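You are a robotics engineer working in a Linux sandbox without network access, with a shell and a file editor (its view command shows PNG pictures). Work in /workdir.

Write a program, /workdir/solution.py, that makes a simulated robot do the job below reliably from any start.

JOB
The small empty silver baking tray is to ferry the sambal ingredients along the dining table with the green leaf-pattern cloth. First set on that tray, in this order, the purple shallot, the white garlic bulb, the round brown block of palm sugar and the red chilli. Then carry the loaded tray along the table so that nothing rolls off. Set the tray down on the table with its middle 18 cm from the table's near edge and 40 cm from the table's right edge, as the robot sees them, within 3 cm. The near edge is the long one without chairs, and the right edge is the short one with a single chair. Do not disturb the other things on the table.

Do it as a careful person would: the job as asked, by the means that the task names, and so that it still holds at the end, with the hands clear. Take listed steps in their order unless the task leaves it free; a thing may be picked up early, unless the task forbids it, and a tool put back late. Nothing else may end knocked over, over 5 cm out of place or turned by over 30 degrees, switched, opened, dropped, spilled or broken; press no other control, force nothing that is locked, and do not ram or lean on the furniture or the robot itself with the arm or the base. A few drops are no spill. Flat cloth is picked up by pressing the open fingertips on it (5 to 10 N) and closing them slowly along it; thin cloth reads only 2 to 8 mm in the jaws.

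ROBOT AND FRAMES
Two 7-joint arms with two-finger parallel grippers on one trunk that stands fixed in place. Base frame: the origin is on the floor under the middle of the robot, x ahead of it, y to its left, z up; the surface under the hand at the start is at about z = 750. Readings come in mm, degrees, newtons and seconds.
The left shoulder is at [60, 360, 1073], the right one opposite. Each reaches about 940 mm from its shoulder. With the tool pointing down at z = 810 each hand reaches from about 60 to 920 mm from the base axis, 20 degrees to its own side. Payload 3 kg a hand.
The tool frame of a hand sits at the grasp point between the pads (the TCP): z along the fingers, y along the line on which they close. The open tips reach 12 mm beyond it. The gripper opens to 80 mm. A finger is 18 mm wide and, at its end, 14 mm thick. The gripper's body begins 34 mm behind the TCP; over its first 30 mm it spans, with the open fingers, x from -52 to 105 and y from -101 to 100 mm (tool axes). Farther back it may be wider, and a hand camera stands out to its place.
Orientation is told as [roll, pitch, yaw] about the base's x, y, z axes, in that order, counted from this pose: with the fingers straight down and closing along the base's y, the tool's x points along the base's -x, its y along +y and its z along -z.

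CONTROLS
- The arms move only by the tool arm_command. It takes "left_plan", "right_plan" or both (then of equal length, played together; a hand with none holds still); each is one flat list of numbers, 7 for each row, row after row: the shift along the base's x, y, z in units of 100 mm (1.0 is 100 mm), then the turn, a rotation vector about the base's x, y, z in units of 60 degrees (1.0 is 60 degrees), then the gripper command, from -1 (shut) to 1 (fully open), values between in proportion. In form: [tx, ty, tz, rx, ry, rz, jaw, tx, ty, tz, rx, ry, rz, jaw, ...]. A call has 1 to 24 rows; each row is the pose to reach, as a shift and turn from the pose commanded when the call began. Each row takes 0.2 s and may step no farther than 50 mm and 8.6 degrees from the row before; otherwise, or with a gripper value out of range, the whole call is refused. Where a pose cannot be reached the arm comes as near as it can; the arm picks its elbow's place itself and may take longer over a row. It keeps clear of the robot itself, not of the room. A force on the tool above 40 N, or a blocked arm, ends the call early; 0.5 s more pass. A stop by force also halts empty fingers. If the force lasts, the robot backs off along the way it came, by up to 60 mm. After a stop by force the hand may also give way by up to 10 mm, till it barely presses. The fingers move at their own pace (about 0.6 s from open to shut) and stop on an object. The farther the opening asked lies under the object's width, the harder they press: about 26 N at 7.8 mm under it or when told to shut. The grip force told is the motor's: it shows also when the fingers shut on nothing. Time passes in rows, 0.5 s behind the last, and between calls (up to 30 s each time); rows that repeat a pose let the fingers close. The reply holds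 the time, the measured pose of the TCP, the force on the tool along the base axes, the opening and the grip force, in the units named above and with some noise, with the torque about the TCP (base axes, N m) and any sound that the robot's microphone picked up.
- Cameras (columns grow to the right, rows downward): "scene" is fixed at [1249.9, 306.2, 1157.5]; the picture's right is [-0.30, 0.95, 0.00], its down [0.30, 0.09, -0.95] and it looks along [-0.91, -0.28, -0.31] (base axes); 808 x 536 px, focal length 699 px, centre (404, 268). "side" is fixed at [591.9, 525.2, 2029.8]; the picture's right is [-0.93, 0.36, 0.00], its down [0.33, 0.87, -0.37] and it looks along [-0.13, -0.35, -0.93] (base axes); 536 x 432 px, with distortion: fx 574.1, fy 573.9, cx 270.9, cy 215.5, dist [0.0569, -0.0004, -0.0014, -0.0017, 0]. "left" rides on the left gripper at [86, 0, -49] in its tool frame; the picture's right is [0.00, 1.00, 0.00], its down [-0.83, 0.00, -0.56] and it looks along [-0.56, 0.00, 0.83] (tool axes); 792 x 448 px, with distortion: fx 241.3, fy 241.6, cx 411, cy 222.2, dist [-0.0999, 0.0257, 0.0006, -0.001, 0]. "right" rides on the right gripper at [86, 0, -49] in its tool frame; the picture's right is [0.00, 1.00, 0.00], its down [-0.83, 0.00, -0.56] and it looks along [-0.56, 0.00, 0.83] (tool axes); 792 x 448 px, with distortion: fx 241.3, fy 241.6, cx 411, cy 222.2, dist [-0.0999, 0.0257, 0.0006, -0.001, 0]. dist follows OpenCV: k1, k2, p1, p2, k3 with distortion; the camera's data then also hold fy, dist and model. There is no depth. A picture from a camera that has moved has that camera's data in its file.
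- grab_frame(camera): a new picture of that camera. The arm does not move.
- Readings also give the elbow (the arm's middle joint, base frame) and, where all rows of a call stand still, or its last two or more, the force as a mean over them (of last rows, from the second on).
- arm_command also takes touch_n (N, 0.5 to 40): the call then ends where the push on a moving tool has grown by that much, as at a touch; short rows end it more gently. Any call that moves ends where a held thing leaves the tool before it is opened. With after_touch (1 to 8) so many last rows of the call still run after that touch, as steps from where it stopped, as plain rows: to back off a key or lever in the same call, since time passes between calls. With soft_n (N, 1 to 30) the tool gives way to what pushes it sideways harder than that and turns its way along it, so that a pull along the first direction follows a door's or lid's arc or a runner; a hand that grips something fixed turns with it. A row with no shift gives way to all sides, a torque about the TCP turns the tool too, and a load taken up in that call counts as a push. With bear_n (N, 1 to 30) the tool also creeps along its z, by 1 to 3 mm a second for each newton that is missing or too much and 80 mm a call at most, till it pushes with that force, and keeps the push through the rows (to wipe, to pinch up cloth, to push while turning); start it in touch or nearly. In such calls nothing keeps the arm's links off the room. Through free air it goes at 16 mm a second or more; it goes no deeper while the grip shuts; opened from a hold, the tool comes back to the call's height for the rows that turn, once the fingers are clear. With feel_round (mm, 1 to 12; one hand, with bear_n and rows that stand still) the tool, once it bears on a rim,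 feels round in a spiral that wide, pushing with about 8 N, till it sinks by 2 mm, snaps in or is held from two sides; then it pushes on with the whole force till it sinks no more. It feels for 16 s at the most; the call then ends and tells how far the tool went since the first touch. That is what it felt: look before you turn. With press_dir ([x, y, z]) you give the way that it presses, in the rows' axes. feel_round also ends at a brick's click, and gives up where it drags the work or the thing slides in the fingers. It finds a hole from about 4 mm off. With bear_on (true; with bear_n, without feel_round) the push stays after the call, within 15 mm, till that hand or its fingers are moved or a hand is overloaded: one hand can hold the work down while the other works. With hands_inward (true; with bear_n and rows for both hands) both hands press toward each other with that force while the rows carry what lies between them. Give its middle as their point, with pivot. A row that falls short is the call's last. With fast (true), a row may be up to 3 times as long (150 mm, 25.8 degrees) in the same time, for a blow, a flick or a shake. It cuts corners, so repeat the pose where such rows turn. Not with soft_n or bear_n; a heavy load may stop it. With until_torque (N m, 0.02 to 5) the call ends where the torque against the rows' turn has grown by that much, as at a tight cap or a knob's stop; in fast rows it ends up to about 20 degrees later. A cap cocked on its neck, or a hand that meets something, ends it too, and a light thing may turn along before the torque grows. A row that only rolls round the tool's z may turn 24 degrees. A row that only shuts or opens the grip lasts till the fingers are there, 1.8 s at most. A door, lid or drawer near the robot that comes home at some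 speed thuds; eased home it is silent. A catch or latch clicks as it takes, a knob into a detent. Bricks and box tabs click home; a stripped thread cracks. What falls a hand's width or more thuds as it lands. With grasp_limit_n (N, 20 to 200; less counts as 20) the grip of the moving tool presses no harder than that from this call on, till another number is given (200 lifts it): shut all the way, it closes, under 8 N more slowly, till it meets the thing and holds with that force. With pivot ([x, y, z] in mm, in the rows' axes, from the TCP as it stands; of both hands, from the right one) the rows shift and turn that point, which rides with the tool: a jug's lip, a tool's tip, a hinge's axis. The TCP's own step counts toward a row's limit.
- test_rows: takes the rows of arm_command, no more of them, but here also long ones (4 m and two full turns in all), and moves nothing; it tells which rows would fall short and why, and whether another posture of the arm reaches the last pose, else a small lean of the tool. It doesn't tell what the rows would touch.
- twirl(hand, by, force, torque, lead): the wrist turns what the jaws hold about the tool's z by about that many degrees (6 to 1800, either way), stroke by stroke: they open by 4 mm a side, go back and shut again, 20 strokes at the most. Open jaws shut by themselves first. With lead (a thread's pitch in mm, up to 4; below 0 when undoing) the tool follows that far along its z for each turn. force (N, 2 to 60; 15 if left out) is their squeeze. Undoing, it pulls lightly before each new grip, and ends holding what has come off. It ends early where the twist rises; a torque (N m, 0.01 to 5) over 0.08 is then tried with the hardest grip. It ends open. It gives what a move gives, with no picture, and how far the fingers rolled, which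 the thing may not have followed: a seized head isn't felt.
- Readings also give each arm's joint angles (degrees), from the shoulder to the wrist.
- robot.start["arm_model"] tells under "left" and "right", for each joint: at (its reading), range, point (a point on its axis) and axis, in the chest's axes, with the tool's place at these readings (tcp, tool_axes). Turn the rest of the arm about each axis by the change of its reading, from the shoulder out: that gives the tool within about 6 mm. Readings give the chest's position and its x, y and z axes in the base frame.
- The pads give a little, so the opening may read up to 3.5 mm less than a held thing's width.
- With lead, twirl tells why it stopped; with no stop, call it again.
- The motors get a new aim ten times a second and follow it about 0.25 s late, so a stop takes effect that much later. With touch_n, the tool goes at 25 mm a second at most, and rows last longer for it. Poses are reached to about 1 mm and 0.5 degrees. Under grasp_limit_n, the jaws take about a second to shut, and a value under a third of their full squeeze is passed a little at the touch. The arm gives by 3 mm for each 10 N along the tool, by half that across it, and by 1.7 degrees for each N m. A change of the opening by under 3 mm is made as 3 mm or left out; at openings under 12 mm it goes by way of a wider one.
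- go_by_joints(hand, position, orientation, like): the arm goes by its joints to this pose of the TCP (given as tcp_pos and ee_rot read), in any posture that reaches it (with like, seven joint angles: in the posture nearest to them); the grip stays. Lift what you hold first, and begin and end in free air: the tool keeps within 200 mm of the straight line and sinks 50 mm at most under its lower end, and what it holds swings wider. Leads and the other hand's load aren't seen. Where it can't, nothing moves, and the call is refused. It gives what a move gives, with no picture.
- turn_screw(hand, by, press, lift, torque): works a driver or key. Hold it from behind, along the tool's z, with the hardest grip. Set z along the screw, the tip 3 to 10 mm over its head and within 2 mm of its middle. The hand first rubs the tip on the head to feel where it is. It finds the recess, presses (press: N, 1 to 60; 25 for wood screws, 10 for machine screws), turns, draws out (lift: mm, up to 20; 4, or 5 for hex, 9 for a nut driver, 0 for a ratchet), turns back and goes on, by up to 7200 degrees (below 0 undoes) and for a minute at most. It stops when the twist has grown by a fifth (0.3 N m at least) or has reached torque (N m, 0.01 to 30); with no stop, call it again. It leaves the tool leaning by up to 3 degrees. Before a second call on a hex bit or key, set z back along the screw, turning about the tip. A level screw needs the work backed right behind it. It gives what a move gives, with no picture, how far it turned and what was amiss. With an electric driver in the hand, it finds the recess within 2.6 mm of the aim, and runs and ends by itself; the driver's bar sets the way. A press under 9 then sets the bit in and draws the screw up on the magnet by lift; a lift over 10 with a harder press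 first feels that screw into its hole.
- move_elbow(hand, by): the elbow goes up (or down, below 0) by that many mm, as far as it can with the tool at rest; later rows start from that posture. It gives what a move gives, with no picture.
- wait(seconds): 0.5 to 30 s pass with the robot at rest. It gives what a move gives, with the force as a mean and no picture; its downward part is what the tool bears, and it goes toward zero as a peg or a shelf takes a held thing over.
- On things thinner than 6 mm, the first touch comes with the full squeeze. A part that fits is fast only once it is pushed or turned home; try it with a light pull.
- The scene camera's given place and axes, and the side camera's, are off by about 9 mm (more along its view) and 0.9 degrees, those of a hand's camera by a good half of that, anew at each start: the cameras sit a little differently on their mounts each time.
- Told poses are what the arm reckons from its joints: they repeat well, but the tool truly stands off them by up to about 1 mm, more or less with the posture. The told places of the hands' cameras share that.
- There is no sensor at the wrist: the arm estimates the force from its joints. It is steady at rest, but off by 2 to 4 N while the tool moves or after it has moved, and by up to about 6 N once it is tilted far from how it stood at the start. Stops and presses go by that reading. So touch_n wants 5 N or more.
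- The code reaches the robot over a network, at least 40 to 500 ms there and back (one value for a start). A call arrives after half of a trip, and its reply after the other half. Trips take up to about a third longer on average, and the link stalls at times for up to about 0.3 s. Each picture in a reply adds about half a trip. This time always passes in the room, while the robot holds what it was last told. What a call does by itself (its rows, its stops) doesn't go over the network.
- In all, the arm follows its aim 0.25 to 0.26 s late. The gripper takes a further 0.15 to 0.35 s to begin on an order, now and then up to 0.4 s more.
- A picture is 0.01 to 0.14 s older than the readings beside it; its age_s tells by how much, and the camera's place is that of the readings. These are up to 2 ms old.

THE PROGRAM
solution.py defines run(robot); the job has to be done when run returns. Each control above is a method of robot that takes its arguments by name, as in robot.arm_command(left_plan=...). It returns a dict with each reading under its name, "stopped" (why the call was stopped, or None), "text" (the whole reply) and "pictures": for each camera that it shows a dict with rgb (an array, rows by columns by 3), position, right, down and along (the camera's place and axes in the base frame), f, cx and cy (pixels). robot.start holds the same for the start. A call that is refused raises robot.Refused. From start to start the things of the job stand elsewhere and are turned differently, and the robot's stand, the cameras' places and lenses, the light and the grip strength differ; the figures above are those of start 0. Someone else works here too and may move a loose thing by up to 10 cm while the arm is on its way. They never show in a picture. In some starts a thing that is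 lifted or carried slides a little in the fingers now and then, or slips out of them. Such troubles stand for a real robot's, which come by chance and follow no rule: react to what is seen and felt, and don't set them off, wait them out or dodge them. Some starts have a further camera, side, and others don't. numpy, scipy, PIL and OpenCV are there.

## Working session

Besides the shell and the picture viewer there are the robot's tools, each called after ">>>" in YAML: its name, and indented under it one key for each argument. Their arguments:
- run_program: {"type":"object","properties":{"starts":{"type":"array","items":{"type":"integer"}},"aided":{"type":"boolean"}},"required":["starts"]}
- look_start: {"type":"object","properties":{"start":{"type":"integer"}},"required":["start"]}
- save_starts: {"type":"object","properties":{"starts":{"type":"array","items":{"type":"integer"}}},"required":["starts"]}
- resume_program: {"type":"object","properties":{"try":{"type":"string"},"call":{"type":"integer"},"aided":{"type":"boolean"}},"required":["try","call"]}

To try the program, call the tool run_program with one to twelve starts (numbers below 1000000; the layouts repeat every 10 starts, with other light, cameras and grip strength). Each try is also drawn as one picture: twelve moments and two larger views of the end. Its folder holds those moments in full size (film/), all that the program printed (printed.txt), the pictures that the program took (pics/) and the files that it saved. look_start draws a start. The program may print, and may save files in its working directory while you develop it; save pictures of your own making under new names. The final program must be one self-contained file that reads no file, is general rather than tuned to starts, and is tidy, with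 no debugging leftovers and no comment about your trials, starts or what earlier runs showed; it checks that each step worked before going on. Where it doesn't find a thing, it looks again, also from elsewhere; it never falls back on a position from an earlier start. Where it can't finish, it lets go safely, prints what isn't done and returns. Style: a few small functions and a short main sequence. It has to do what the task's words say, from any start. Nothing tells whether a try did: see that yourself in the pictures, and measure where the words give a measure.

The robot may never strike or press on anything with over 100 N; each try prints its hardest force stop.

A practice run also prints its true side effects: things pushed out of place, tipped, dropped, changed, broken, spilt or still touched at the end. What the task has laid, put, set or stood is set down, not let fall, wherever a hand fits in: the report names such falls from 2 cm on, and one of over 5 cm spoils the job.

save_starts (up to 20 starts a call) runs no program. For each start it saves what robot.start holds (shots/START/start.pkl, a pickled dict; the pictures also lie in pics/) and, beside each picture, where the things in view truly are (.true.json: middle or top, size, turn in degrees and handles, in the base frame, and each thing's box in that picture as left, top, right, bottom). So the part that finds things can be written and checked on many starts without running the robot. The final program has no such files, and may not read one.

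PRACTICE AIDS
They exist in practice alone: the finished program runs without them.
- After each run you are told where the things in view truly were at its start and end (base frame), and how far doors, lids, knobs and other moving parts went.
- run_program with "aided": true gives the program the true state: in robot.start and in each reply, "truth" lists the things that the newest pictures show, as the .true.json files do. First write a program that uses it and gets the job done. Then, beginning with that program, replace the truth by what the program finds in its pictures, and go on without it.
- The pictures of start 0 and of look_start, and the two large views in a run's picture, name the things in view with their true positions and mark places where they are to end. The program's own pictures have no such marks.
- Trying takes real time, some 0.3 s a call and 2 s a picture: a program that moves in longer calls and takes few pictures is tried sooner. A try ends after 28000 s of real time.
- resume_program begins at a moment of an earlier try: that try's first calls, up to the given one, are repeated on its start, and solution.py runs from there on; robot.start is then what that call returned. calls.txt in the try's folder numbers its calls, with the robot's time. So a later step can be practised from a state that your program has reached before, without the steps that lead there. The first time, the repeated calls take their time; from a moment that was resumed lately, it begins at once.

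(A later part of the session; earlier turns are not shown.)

View /workdir/dev/m1.png

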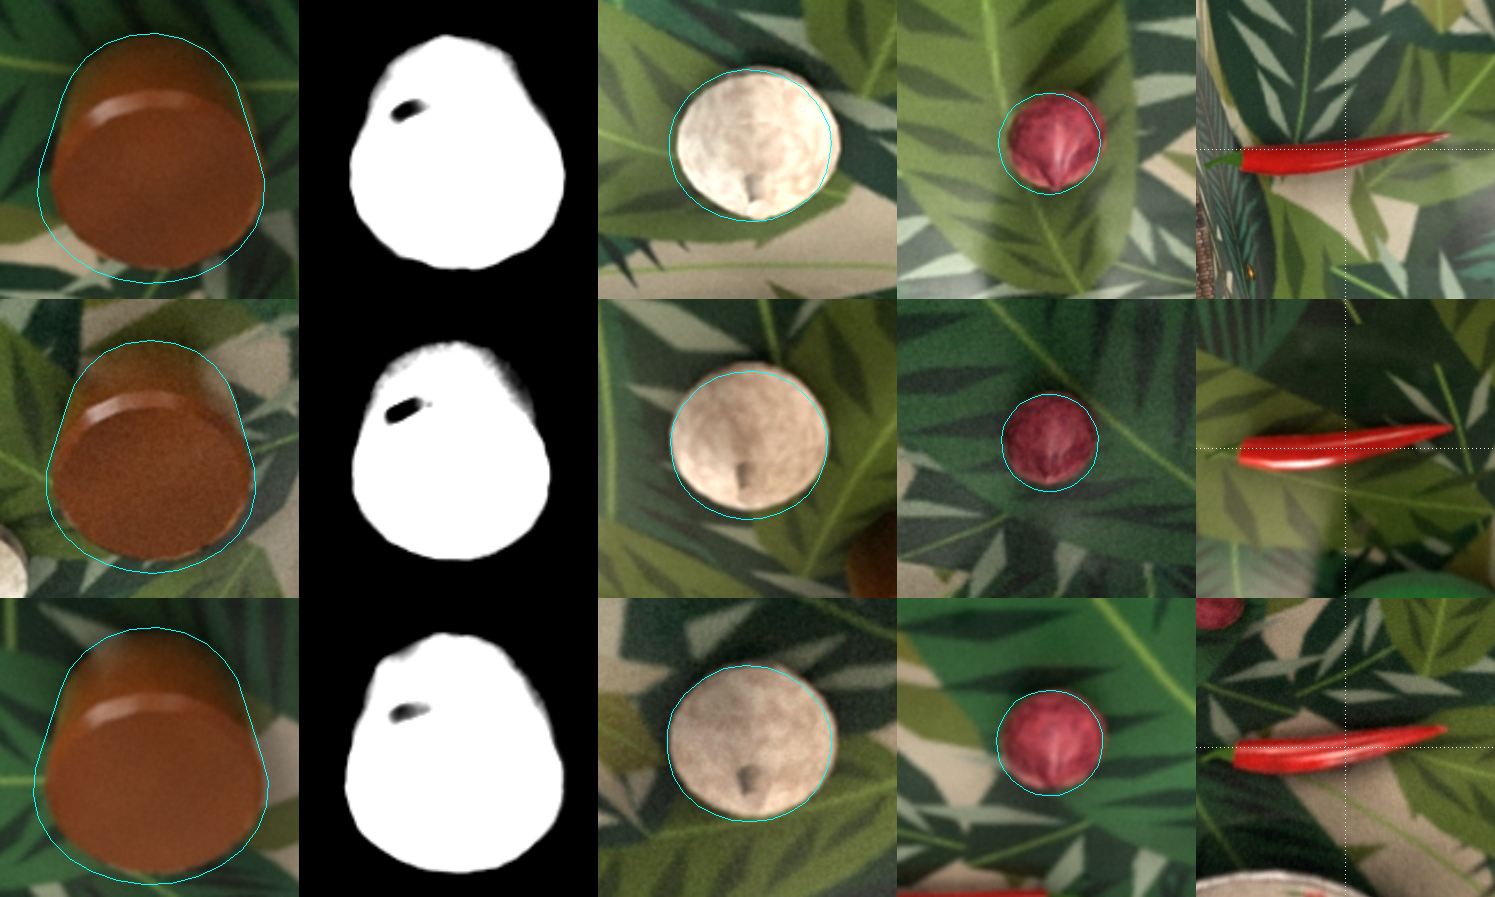

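```bash
cd /workdir && ls -la . src dev runs && cat src/a_head.py
```

```text
.:
total 36
drwxr-xr-x  8 agent agent 4096 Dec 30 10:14 .
drwxr-xr-x 22 root  root  4096 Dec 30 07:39 ..
drwxr-xr-x  2 agent agent 4096 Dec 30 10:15 dev
drwxr-xr-x  2 agent agent 4096 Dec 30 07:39 pics
drwxr-xr-x 17 agent agent 4096 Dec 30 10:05 runs
drwxr-xr-x 22 agent agent 4096 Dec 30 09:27 shots
-rw-r--r--  1 agent agent 3755 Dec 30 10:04 solution.py
drwxr-xr-x  2 agent agent 4096 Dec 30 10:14 src
drwxr-xr-x  3 agent agent 4096 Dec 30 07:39 start0

dev:
total 3296
drwxr-xr-x 2 agent agent    4096 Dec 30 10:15 .
drwxr-xr-x 8 agent agent    4096 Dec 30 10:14 ..
-rw-r--r-- 1 agent agent     325 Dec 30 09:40 cal0.pkl
-rw-r--r-- 1 agent agent     325 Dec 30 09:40 cal1.pkl
-rw-r--r-- 1 agent agent     325 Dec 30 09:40 cal2.pkl
-rw-r--r-- 1 agent agent     325 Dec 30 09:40 cal3.pkl
-rw-r--r-- 1 agent agent     325 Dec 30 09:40 cal4.pkl
-rw-r--r-- 1 agent agent     325 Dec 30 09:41 cal5.pkl
-rw-r--r-- 1 agent agent     325 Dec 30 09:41 cal6.pkl
-rw-r--r-- 1 agent agent     325 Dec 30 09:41 cal7.pkl
-rw-r--r-- 1 agent agent     325 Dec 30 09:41 cal8.pkl
-rw-r--r-- 1 agent agent     325 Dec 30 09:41 cal9.pkl
-rw-r--r-- 1 agent agent    2278 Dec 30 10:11 col.py
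-rw-r--r-- 1 agent agent    2221 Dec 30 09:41 hm.py
-rw-r--r-- 1 agent agent    2018 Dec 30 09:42 hm2.py
-rw-r--r-- 1 agent agent    1414 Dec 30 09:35 lib0.py
-rw-r--r-- 1 agent agent 1462745 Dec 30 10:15 m1.png
-rw-r--r-- 1 agent agent 1812440 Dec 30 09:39 m2.png
-rw-r--r-- 1 agent agent     551 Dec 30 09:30 mont.py
-rw-r--r-- 1 agent agent     496 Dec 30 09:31 mounts.py
-rw-r--r-- 1 agent agent     786 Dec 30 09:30 summ.py
-rw-r--r-- 1 agent agent    1739 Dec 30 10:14 t1.py
-rw-r--r-- 1 agent agent    1464 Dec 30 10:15 t2.py
-rw-r--r-- 1 agent agent    4478 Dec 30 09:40 vis.py

runs:
total 68
drwxr-xr-x 17 agent agent 4096 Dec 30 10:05 .
drwxr-xr-x  8 agent agent 4096 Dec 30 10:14 ..
drwxr-xr-x  3 agent agent 4096 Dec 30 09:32 002_start2
drwxr-xr-x  4 agent agent 4096 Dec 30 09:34 003_start4
drwxr-xr-x  4 agent agent 4096 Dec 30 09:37 004_start0
drwxr-xr-x  4 agent agent 4096 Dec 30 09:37 004_start1
drwxr-xr-x  4 agent agent 4096 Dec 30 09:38 004_start2
drwxr-xr-x  4 agent agent 4096 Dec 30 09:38 004_start3
drwxr-xr-x  4 agent agent 4096 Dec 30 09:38 004_start4
drwxr-xr-x  4 agent agent 4096 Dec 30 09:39 004_start5
drwxr-xr-x  4 agent agent 4096 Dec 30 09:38 004_start6
drwxr-xr-x  4 agent agent 4096 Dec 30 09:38 004_start7
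drwxr-xr-x  4 agent agent 4096 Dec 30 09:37 004_start8
drwxr-xr-x  4 agent agent 4096 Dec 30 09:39 004_start9
drwxr-xr-x  4 agent agent 4096 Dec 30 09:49 005_start0
drwxr-xr-x  4 agent agent 4096 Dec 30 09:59 006_start0
drwxr-xr-x  4 agent agent 4096 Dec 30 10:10 007_start0

src:
total 24
drwxr-xr-x 2 agent agent  4096 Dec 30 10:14 .
drwxr-xr-x 8 agent agent  4096 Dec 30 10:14 ..
-rw-r--r-- 1 agent agent 13756 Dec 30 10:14 a_head.py
"""Set the sambal ingredients on the baking tray, in order, and carry the tray to its place.

Lengths are in mm and angles in degrees, in the base frame.
A tool's pose is [x, y, z, roll, pitch, yaw]; a thing's place is [x, y, z of its foot, yaw].
"""
from collections import namedtuple
from itertools import combinations, product

import cv2
import numpy as np
from scipy.optimize import least_squares, minimize
from scipy.spatial.transform import Rotation

HANDS = ("left", "right")
ORDER = ("shallot", "garlic", "palm sugar", "chilli")
GOAL, GOAL_SLACK = np.array([180.0, 400.0]), 12.0  # from the table's near and right edges
NOMINAL_TOP = 750.0
TRAY_HALF, TRAY_RIM, TRAY_FLOOR, TRAY_WALL = np.array([100.0, 80.0]), 22.0, 4.0, 4.0


# ---------------------------------------------------------------- geometry

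def ramp(value, low, high):
    return np.clip((value - low) / (high - low), 0, 1)


def turn(yaw):
    c, s = np.cos(np.radians(yaw)), np.sin(np.radians(yaw))
    return np.array([[c, -s, 0], [s, c, 0], [0, 0, 1]])


def wrap(angle, period=360):
    return (angle + period / 2) % period - period / 2


def placed(points, place):
    return np.asarray(points) @ turn(place[3]).T + place[:3]


def within(points, place):
    return (np.asarray(points) - place[:3]) @ turn(place[3])


def tool_axes(pose):
    return Rotation.from_euler("xyz", pose[3:], degrees=True).as_matrix() * [-1, 1, -1]


def grid(low, high, z, cell):
    x, y = np.meshgrid(np.arange(low[0], high[0], cell), np.arange(low[1], high[1], cell), indexing="ij")
    return np.dstack([x, y, np.full(x.shape, z)])


def rings(*radius_and_middle):
    """Points on level circles, each given as (radius, x, y, z)."""
    circle = np.array([turn(a)[:, 0] for a in range(0, 360, 15)])
    return np.vstack([radius * circle + middle for radius, *middle in radius_and_middle])


def bulb(radius, height):
    return rings(*[(radius * np.sin(a), 0, 0, height / 2 * (1 - np.cos(a))) for a in np.linspace(0.3, 2.84, 9)])


def gripper_boxes(opening):
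    """Finger tips, finger shanks, body, fittings and camera as (low, high) corners in the tool's frame."""
    gap = opening / 2
    fingers = [[(-half, side * gap, -60), (half, side * (gap + thick), end)]
               for side in (-1, 1) for half, thick, end in ((9, 14, 12), (11, 27, -10))]
    body = [[(-32, -102, -250), (32, 102, -34)], [(-52, -22, -250), (105, 22, -34)]]
    return np.sort(np.array(fingers + body, float), axis=1)


# ---------------------------------------------------------------- the things

# outline: points whose hull shows in a picture; colour: how well a pixel's log red/green, log blue/green
# and relative brightness suit it; period: the turn after which it looks the same (0 if round).
Thing = namedtuple("Thing", "outline colour period width height")
THINGS = {
    "shallot": Thing(bulb(16, 31), lambda r, b, _: ramp(r, .15, .4) * ramp(r, 1.45, 1.2) * ramp(b, -.22, -.08),
                     0, 32, 40),
    "garlic": Thing(bulb(25, 36), lambda r, b, light: ramp(r + b, -.25, -.1) * ramp(r, .35, .25) * ramp(light, .3, .9),
                    0, 50, 48),
    "palm sugar": Thing(rings((30, 0, 0, 0), (30, 0, 0, 45)),
                        lambda r, b, _: ramp(r, .12, .35) * ramp(r, 1.15, .95) * ramp(b, -.15, -.3), 0, 60, 45),
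    "chilli": Thing(rings((7.5, -33, 0, 8), (7.5, -10, 0, 8), (5, 22, 0, 8), (1.5, 48, 0, 8)),
                    lambda r, b, _: ramp(r, .3, .9) * ramp(b, .06, -.02) * ramp(b, -.6, -.45), 360, 16, 16),
    "tray": Thing(rings(*[(16, x * 84, y * 64, TRAY_RIM) for x, y in product((-1, 1), repeat=2)]),
                  lambda r, b, _: ramp(r + b, -.22, -.06) * ramp(abs(r - b), .4, .25), 180, 160, TRAY_RIM),
}


def cloth_colour(r, b, _):
    return ramp(r + b, -.1, -.25) * ramp(r, .25, .15)


# ---------------------------------------------------------------- seeing

class View:
    """A picture of a hand's camera and the geometry to read it."""

    def __init__(self, picture, hand, pose, opening, mount):
        self.rgb, self.hand, self.pose, self.opening = picture["rgb"], hand, pose, opening
        self.told = np.array(picture["position"]), np.column_stack([picture[k] for k in ("right", "down", "along")])
        self.focal = np.array([picture["f"], picture.get("fy", picture["f"])])
        self.centre = np.array([picture["cx"], picture["cy"]])
        self.dist = picture.get("dist", np.zeros(5))
        self.log = np.log(cv2.GaussianBlur(self.rgb.astype(np.float32), (0, 0), 0.7) + 6)
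        self.shades = {}
        self.remount(mount)

    def mounted(self, mount):
        """The camera's place and axes when it sits off its told place by a shift and a turn."""
        position, axes = self.told
        return position + axes @ mount[:3], axes @ Rotation.from_rotvec(mount[3:], degrees=True).as_matrix()

    def remount(self, mount):
        self.position, self.axes = self.mounted(mount)
        self.free = np.ones(self.rgb.shape[:2], np.float32)
        for low, high in gripper_boxes(self.opening)[:5]:
            box = np.array(list(product(*np.linspace(np.maximum(low - 4, [-99, -80, -48]), np.minimum(high + 4, 80), 4).T)))
            pixels = self.project(self.pose[:3] + box @ tool_axes(self.pose).T)
            cv2.fillConvexPoly(self.free, cv2.convexHull(pixels.astype(np.int32)), 0)

    def project(self, points):
        seen = (points - self.position) @ self.axes
        x, y = (np.clip(seen[..., i] / np.maximum(seen[..., 2], 1e-3), -4, 4) for i in (0, 1))
        k1, k2, p1, p2, k3 = self.dist
        r = x * x + y * y
        bent = [x * k + 2 * p1 * x * y + p2 * (r + 2 * x * x), y * k + p1 * (r + 2 * y * y) + 2 * p2 * x * y]
        return (np.stack(bent, -1) * self.focal + self.centre).astype(np.float32)

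    def sample(self, image, points):
        """The image's values at a 2-D array of points, and their weight: steep, unhidden sight counts most."""
        pixels, sight = self.project(points), points - self.position
        steep = ramp(np.hypot(sight[..., 0], sight[..., 1]) / -sight[..., 2], 2.0, 0.9) ** 2
        return (cv2.remap(image, pixels, None, cv2.INTER_LINEAR),
                cv2.remap(self.free, pixels, None, cv2.INTER_NEAREST) * steep.astype(np.float32))

    def shade(self, colour):
        """How well each pixel suits a colour rule, from 0 to 1."""
        if colour not in self.shades:
            r, b = self.log[..., 0] - self.log[..., 1], self.log[..., 2] - self.log[..., 1]
            light = np.exp(self.log[..., 1])
            cloth = cloth_colour(r, b, None) * self.free > 0.5
            usual = np.percentile(light[cloth], 70) if cloth.any() else light.mean()
            self.shades[colour] = colour(r, b, light / (2.6 * usual)).astype(np.float32)
        return self.shades[colour]


def mosaic(views, colour, points):
    values, weights = np.array([view.sample(view.shade(colour), points) for view in views]).swapaxes(0, 1)
    return (values * weights).sum(0) / (weights.sum(0) + 0.02)


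def cloth_features(view):
    """Features of the pattern on the table: their rough places, sight lines and descriptors."""
    points = grid((330, -750), (1000, 750), NOMINAL_TOP, 1.5)
    grey, weight = view.sample(view.log.mean(-1), points)
    keys, descriptors = cv2.SIFT_create(1500, contrastThreshold=0.02).detectAndCompute(
        (255 * ramp(grey, 2.5, 5.3)).astype(np.uint8), cv2.erode((weight > 0.4).astype(np.uint8), np.ones((15, 15))))
    spots = points[0, 0] + 1.5 * np.array([[key.pt[1], key.pt[0], 0] for key in keys]).reshape(-1, 3)
    return spots, (spots - view.position) @ view.axes, descriptors


def calibrate(views):
    """Both cameras' true mounts and the table's height, at which the cloth's pattern agrees in all views."""
    features, pairs = [cloth_features(view) for view in views], []
    for (i, a), (j, b) in combinations([f for f in enumerate(features) if len(f[1][0]) > 1], 2):
        for best, second in cv2.BFMatcher().knnMatch(a[2], b[2], k=2):
            m, n = best.queryIdx, best.trainIdx
            if best.distance < 0.7 * second.distance and np.linalg.norm(a[0][m] - b[0][n]) < 60:
                pairs.append([[i, *a[1][m]], [j, *b[1][n]]])
    if len(pairs) < 200:
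        raise Unfinished("the table's cloth isn't in sight")
    index, sight = np.array(pairs)[..., 0].astype(int), np.array(pairs)[..., 1:]

    def misfit(x):
        positions, axes = map(np.array, zip(*[v.mounted(x[:6] if v.hand == "left" else x[6:12]) for v in views]))
        rays = np.einsum("npij,npj->npi", axes[index], sight)
        spots = positions[index] + rays * ((x[12] - positions[index, 2]) / rays[..., 2])[..., None]
        return (spots[:, 0, :2] - spots[:, 1, :2]).ravel()

    x = np.r_[np.zeros(12), NOMINAL_TOP]
    for scale in (4, 1):
        x = least_squares(misfit, x, loss="cauchy", f_scale=scale).x
    return {"left": x[:6], "right": x[6:12]}, x[12]


def find_table(views, top):
    """The place of the table's near right corner: where the cloth ends most sharply."""
    def edge(axis, yaw, across):
        steps = np.arange(*((250, 650) if axis == 0 else (-900, -350)), 1.5)
        points = np.zeros((len(steps), len(across), 3))
        points[..., axis], points[..., 1 - axis] = steps[:, None], across
        cloth = mosaic(views, cloth_colour, placed(points, [0, 0, top, yaw])).mean(1)
        rise = np.convolve(cloth, np.r_[1:7, -6:0] / 21, "valid")
        return rise.max(), steps[rise.argmax()] + 5.5 * 1.5

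    (sharpness, near), yaw = max((edge(0, yaw, np.arange(-450, 450, 15)), yaw) for yaw in np.arange(-15, 15.1, 0.5))
    side_sharpness, right = edge(1, yaw, np.arange(near + 60, near + 280, 4))
    if min(sharpness, side_sharpness) < 0.2:
        raise Unfinished("the table's edges aren't in sight")
    return np.r_[turn(yaw) @ [near, right, top], yaw]


def relief(views, table):
    """Points on top of whatever stands on the table: at each spot, the height at which the views agree best."""
    ground, heights = placed(grid((15, 15), (560, 1300), 0, 4), table), np.arange(0, 150, 5)

    def stack(height):
        colours, weights = zip(*[view.sample(view.log, ground + [0, 0, height]) for view in views])
        colours, weights = np.array(colours) - casts, np.array(weights)[..., None]
        total = weights.sum(0) + 1e-6
        return colours - (colours * weights).sum(0) / total, weights, total - (weights ** 2).sum(0) / total

    casts, costs = np.zeros((len(views), 1, 1, 3), np.float32), []
    for cast, offset, weight in zip(casts, *stack(0)[:2]):
        cast += (offset * weight).sum((0, 1)) / (weight.sum() + 1e-6)
    for height in heights:
        offsets, weights, count = stack(height)
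        spread = (np.minimum(abs(offsets).mean(-1, keepdims=True), 0.3) * weights).sum(0)
        costs.append(cv2.GaussianBlur((spread + 0.02) / (count + 0.1), (0, 0), 1.8))
    rise = cv2.medianBlur(heights[np.argmin(costs, 0)].astype(np.uint8), 5)
    return (ground + rise[..., None] * [0, 0, 1])[rise > 10]


def fit_quality(views, thing, place):
    """How much more the thing's colour shows just inside its outline than just outside, from -1 to 1."""
    points, across = placed(thing.outline, place), np.array([-4.5, -2.5, -1, 1, 2.5, 4.5])
    level, total, count = points[:, 2].mean(), 0, 0
    for view in views:
        sight = points - view.position
        flat = view.position + sight * (level - view.position[2]) / sight[:, 2:]
        hull = flat[cv2.convexHull(flat[:, :2].astype(np.float32), returnPoints=False).ravel()]
        hull = np.vstack([hull, hull[0]])
        run = np.r_[0, np.linalg.norm(np.diff(hull, axis=0), axis=1).cumsum()]
        line = np.column_stack([np.interp(np.linspace(0, run[-1], 90, endpoint=False), run, c) for c in hull.T])
        outward = (np.roll(line, -1, 0) - np.roll(line, 1, 0)) @ turn(90)
        outward /= np.linalg.norm(outward, axis=1, keepdims=True)
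        values, weights = view.sample(view.shade(thing.colour), line[:, None] + across[:, None] * outward[:, None])
        total += (values[:, :3].mean(1) - values[:, 3:].mean(1)) @ weights.min(1)
        count += weights.min(1).mean()
    return total / 90 / max(count, 0.55)


def likely_places(views, thing, ground, allowed):
    """The best few matches of the thing's plan shape among the allowed spots of a level 2 mm grid."""
    shade = mosaic(views, thing.colour, ground + [0, 0, thing.outline[:, 2].mean()])
    half, yaws, matches = int(abs(thing.outline).max() * 0.65) + 8, range(0, thing.period or 1, 6), []
    for yaw in yaws:
        shape = np.zeros((2 * half + 1, 2 * half + 1), np.uint8)
        corners = np.round((thing.outline @ turn(yaw).T)[:, 1::-1] / 2 + half).astype(np.int32)
        cv2.fillConvexPoly(shape, cv2.convexHull(corners), 1)
        inside, around = shape - cv2.erode(shape, np.ones((21, 21))), cv2.dilate(shape, np.ones((11, 11))) - shape
        matches.append(cv2.filter2D(shade, -1, inside / inside.sum() - around / around.sum()))
    match = np.max(matches, 0) * allowed
    peaks = np.argwhere((match == cv2.dilate(match, np.ones((15, 15)))) & (match > 0.15))
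    peaks = sorted(map(tuple, peaks), key=match.__getitem__)[-3:]
    return [np.r_[ground[peak], yaws[np.argmax([m[peak] for m in matches])]] for peak in peaks]


def refine(views, thing, place):
    """The best fitting place near the given one, and the quality of the fit."""
    free = np.eye(4)[[0, 1, 3] if thing.period else [0, 1]]
    best = minimize(lambda x: -fit_quality(views, thing, place + x @ free), np.zeros(len(free)), method="Nelder-Mead",
                    options=dict(initial_simplex=4 * np.eye(len(free) + 1, len(free)), xatol=0.2, fatol=0.002))
    return place + best.x @ free, -best.fun
```

```bash
cd /workdir && cat dev/t1.py && cat dev/t2.py && cat dev/lib0.py && cat dev/mont.py && cat solution.py
```

```text
import sys,pickle,time; sys.path.insert(0,'src')
from a_head import *
np.set_printoptions(suppress=True,linewidth=200,precision=1)
NM={'shallot':'shallot','garlic':'garlic bulb','palm sugar':'palm sugar block','chilli':'chilli','tray':'cake tin'}
def load(s):
    d=pickle.load(open(f'runs/004_start{s}/shots.pkl','rb')); m,z=pickle.load(open(f'dev/cal{s}.pkl','rb'))
    V=[]
    for x in d['shots']:
        h=x['cam']; r=x['read']
        v=View(x['pic'],h,np.r_[r[h+'_tcp_pos'],r[h+'_ee_rot']],r[h+'_opening'],m[h]); v.tag=x['tag']; V.append(v)
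    return V,d['T'],z
def err(n,p,T):
    t=T[NM[n]]; e=within([p[:3]],np.r_[t['centre'],t['yaw'] if n=='chilli' else 0])[0,:2]
    return f"{e[0]:.1f},{e[1]:.1f}"+(f",{wrap(p[3]-t['yaw'],THINGS[n].period):.1f}" if THINGS[n].period else '')
if __name__=='__main__':
  for s in range(10):
    V,T,z=load(s); S=[v for v in V if v.tag=='survey']
    t=time.time(); tb=find_table(S,z); pl=T['melamine plate']['centre']
    print(s,'table err',tb-[pl[0]+50-427,pl[1]-8-700,750,0],round(time.time()-t,1))
    G=placed(grid((-20,0),(520,1300),0,2.),tb)
    for n,th in THINGS.items():
        t=time.time()
        R=sorted([refine(S,th,p) for p in likely_places(S,th,G,1)],key=lambda r:-r[1])
        o=f"  {n:10s} {err(n,R[0][0],T):16s} q "+' '.join(f'{r[1]:.2f}' for r in R).ljust(16)+f' {time.time()-t:.1f}s |'
        for v in V:
            if v.tag==NM[n]:
                c=np.array(T[NM[n]]['centre'][:2]); r=260 if n=='tray' else 170
                R=sorted([refine([v],th,p) for p in likely_places([v],th,grid(c-r,c+r,z,2.),1)],key=lambda r:-r[1])
                o+=f" {err(n,R[0][0],T):15s} q "+' '.join(f'{r[1]:.2f}' for r in R[:2]).ljust(10)+'|' if R else ' none'
        print(o)
import sys; sys.path.insert(0,'dev')
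from t1 import *
rows=[]
for s in (0,9,5):
    V,T,z=load(s); row=[]
    for n in ('palm sugar','garlic','shallot'):
        v=[v for v in V if v.tag==NM[n]][1]; t=T[NM[n]]; p=np.r_[t['centre'][:2],750,t['yaw']]
        im=np.clip(v.rgb[...,::-1]*1.5,0,255).astype(np.uint8); im[v.free==0]//=2
        c=v.project(p[:3]+[0,0,20]).astype(int); r=65
        cr=cv2.resize(im[c[1]-r:c[1]+r,c[0]-r:c[0]+r],None,fx=2.3,fy=2.3,interpolation=cv2.INTER_CUBIC)
        h=cv2.convexHull(((v.project(placed(THINGS[n].outline,p))-c+r+.5)*2.3).astype(np.int32)); cv2.polylines(cr,[h],True,(255,255,0),1); row.append(cr)
        if n=='palm sugar': row.append(cv2.cvtColor(cv2.resize((v.shade(THINGS[n].colour)*255).astype(np.uint8)[c[1]-r:c[1]+r,c[0]-r:c[0]+r],None,fx=2.3,fy=2.3),cv2.COLOR_GRAY2BGR))
    v=[v for v in V if v.tag=='chilli'][1]; t=T['chilli']; p=np.r_[t['centre'][:2],758,t['yaw']]
    G=placed(grid((-74.75,-74.75),(74.75,74.75),0,.5),p); im,_=v.sample(v.rgb,G); im=np.clip(im[...,::-1]*1.5,0,255).astype(np.uint8).transpose(1,0,2).copy()
    im[149,::4]=255; im[::4,149]=255
    row.append(im)
    sh,_=v.sample(v.shade(THINGS['chilli'].colour),G)
    print([ (x,round(float((sh[i]*G[0,:,0]*0+sh[i]*np.arange(-74.75,74.75,.5)).sum()/max(sh[i].sum(),1e-6)),1),round(float(sh[i].sum()*.5),1)) for x in range(-50,60,10) for i in [int((x+74.75)*2)]])
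    rows.append(np.hstack(row))
cv2.imwrite('dev/m1.png',np.vstack(rows))
import time, pickle
import numpy as np
from scipy.spatial.transform import Rotation as Ro
R0=np.diag([-1.,1,-1])
def rot(roll=0,pitch=0,yaw=0): return Ro.from_euler('xyz',[roll,pitch,yaw],degrees=True).as_matrix()@R0
class Bot:
    def __init__(s,robot):
        s.r=robot; s.last=robot.start; s.jaw={'left':1.,'right':1.}; s.shots=[]
    def pose(s,h): return np.array(s.last[h+'_tcp_pos']), rot(*s.last[h+'_ee_rot'])
    def move(s,targets,step=45,turn=8,hold=0,**kw):
        while True:
            d={}
            n=1
            for h,(p,R) in targets.items():
                p0,Rr=s.pose(h); d[h]=(np.array(p)-p0, Ro.from_matrix(R@Rr.T).as_rotvec(degrees=True))
                n=max(n,int(np.ceil(np.linalg.norm(d[h][0])/step)),int(np.ceil(np.linalg.norm(d[h][1])/turn)))
            m=min(n,24-hold)
            plans={h+'_plan':[float(v) for k in list(range(1,m+1))+[m]*hold for v in [*(a*k/n/100),*(b*k/n/60),s.jaw[h]]] for h,(a,b) in d.items()}
            t=time.time()
            s.last=s.r.arm_command(**plans,**kw)
            if s.last['stopped']: print('stopped',s.last['stopped'])
            if m==n or s.last['stopped']: return s.last
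    def grab(s,c,tag=''):
        t=time.time()
        r=s.r.grab_frame(camera=c)
        s.shots.append(dict(tag=tag,cam=c,pic=r['pictures'][c],truth=r.get('truth'),read={k:v for k,v in s.last.items() if k not in('pictures','truth')}))
        return r
import cv2,numpy as np,sys
def mont(files,cols,out,scale=1):
    ims=[cv2.imread(f) for f in files]
    ims=[cv2.resize(i,None,fx=scale,fy=scale,interpolation=cv2.INTER_AREA) for i in ims]
    H=max(i.shape[0] for i in ims);W=max(i.shape[1] for i in ims)
    rows=(len(ims)+cols-1)//cols
    M=np.zeros((rows*H,cols*W,3),np.uint8)
    for k,i in enumerate(ims):
        r,c=divmod(k,cols);M[r*H:r*H+i.shape[0],c*W:c*W+i.shape[1]]=i
    cv2.imwrite(out,M)
if __name__=='__main__':
    mont(sys.argv[4:],int(sys.argv[2]),sys.argv[1],float(sys.argv[3]))
import time, pickle
import numpy as np
from scipy.spatial.transform import Rotation as Ro
R0=np.diag([-1.,1,-1])
def rot(roll=0,pitch=0,yaw=0): return Ro.from_euler('xyz',[roll,pitch,yaw],degrees=True).as_matrix()@R0
class Bot:
    def __init__(s,robot):
        s.r=robot; s.last=robot.start; s.jaw={'left':1.,'right':1.}; s.shots=[]
    def pose(s,h): return np.array(s.last[h+'_tcp_pos']), rot(*s.last[h+'_ee_rot'])
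    def move(s,targets,step=45,turn=8,hold=0,**kw):
        while True:
            d={}
            n=1
            for h,(p,R) in targets.items():
                p0,Rr=s.pose(h); d[h]=(np.array(p)-p0, Ro.from_matrix(R@Rr.T).as_rotvec(degrees=True))
                n=max(n,int(np.ceil(np.linalg.norm(d[h][0])/step)),int(np.ceil(np.linalg.norm(d[h][1])/turn)))
            m=min(n,24-hold)
            plans={h+'_plan':[float(v) for k in list(range(1,m+1))+[m]*hold for v in [*(a*k/n/100),*(b*k/n/60),s.jaw[h]]] for h,(a,b) in d.items()}
            t=time.time()
            s.last=s.r.arm_command(**plans,**kw)
            if s.last['stopped']: print('stopped',s.last['stopped'])
            if m==n or s.last['stopped']: return s.last
    def grab(s,c,tag=''):
        t=time.time()
        r=s.r.grab_frame(camera=c)
        s.shots.append(dict(tag=tag,cam=c,pic=r['pictures'][c],truth=r.get('truth'),read={k:v for k,v in s.last.items() if k not in('pictures','truth')}))
        return r
def run(robot):
    b=Bot(robot); T={}
    def upd():
        for t in b.grab('scene')['truth']:
            if 'centre' in t: T[t['name']]=t
    def show(tag,h):
        L=b.last; print(tag,h,L[h+'_tcp_pos'],L[h+'_ee_rot'],'F',L[h+'_ft_force'],'open',L[h+'_opening'],'stop',bool(L['stopped']))
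    def st(*ns):
        for n in ns: print('   ',n,T[n]['centre'],T[n]['yaw'],T[n]['tilt'])
    def grip(hs,w,**kw):
        for h in hs: b.jaw[h]=w/40-1
        b.last=robot.arm_command(**{h+'_plan':[0,0,0,0,0,0,b.jaw[h]]*2 for h in hs},**kw)
    def shift(hs,d,n,**kw):
        b.last=robot.arm_command(**{h+'_plan':[float(v) for k in range(1,n+1) for v in [*(np.array(d)*k/n/100),0,0,0,b.jaw[h]]] for h in hs},**kw)
    b.last=robot.wait(seconds=0.5)
    upd(); tray=np.array(T['cake tin']['centre'])
    b.jaw={'left':24/40-1,'right':24/40-1}
    H=['left','right']
    def sb(t): show(t,'left'); show(t,'right')
    def both(c,z,roll): return {'left':([c[0],c[1]+98.5,z],rot(-roll)),'right':([c[0],c[1]-98.5,z],rot(roll))}
    print('one hand')
    p=[tray[0],tray[1]+98]
    L=['left']
    b.move({'left':([*p,850],rot(0))});b.move({'left':([*p,790],rot(0))}); b.move({'left':([*p,768],rot(0))},step=5,touch_n=7); grip(['left'],0); show('shut','left')
    shift(L,[0,0,35],8); show('lift','left'); upd(); st('cake tin')
    for k in range(2):
        shift(L,[0,-450,0],24); upd(); st('cake tin'); shift(L,[0,450,0],24); show('back','left'); upd(); st('cake tin')
    b.last=robot.wait(seconds=10); upd(); st('cake tin')
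    shift(L,[0,0,-37],24,touch_n=6); show('set','left'); upd(); st('cake tin'); grip(L,24); shift(L,[0,0,80],6); upd(); st('cake tin','shallot','garlic bulb','chilli')
    for roll,n in ((10,24),):
        tray=np.array(T['cake tin']['centre'])
        print('roll',roll)
        b.move(both(tray,850,roll)); b.move(both(tray,790,roll))
        b.move(both(tray,767.5,roll),step=5,touch_n=7)
        grip(H,0); sb('shut')
        shift(H,[0,0,35],8); sb('lift'); upd(); st('cake tin')
        b.last=robot.wait(seconds=10); upd(); st('cake tin')
        for k in range(3):
            shift(H,[0,-150,0],n); sb('go'); upd(); st('cake tin')
        shift(H,[0,450,0],n); sb('back'); upd(); st('cake tin')
        shift(H,[0,0,-36],20,touch_n=6); sb('set')
        grip(H,24); shift(H,[0,0,80],6); upd(); st('cake tin')
```

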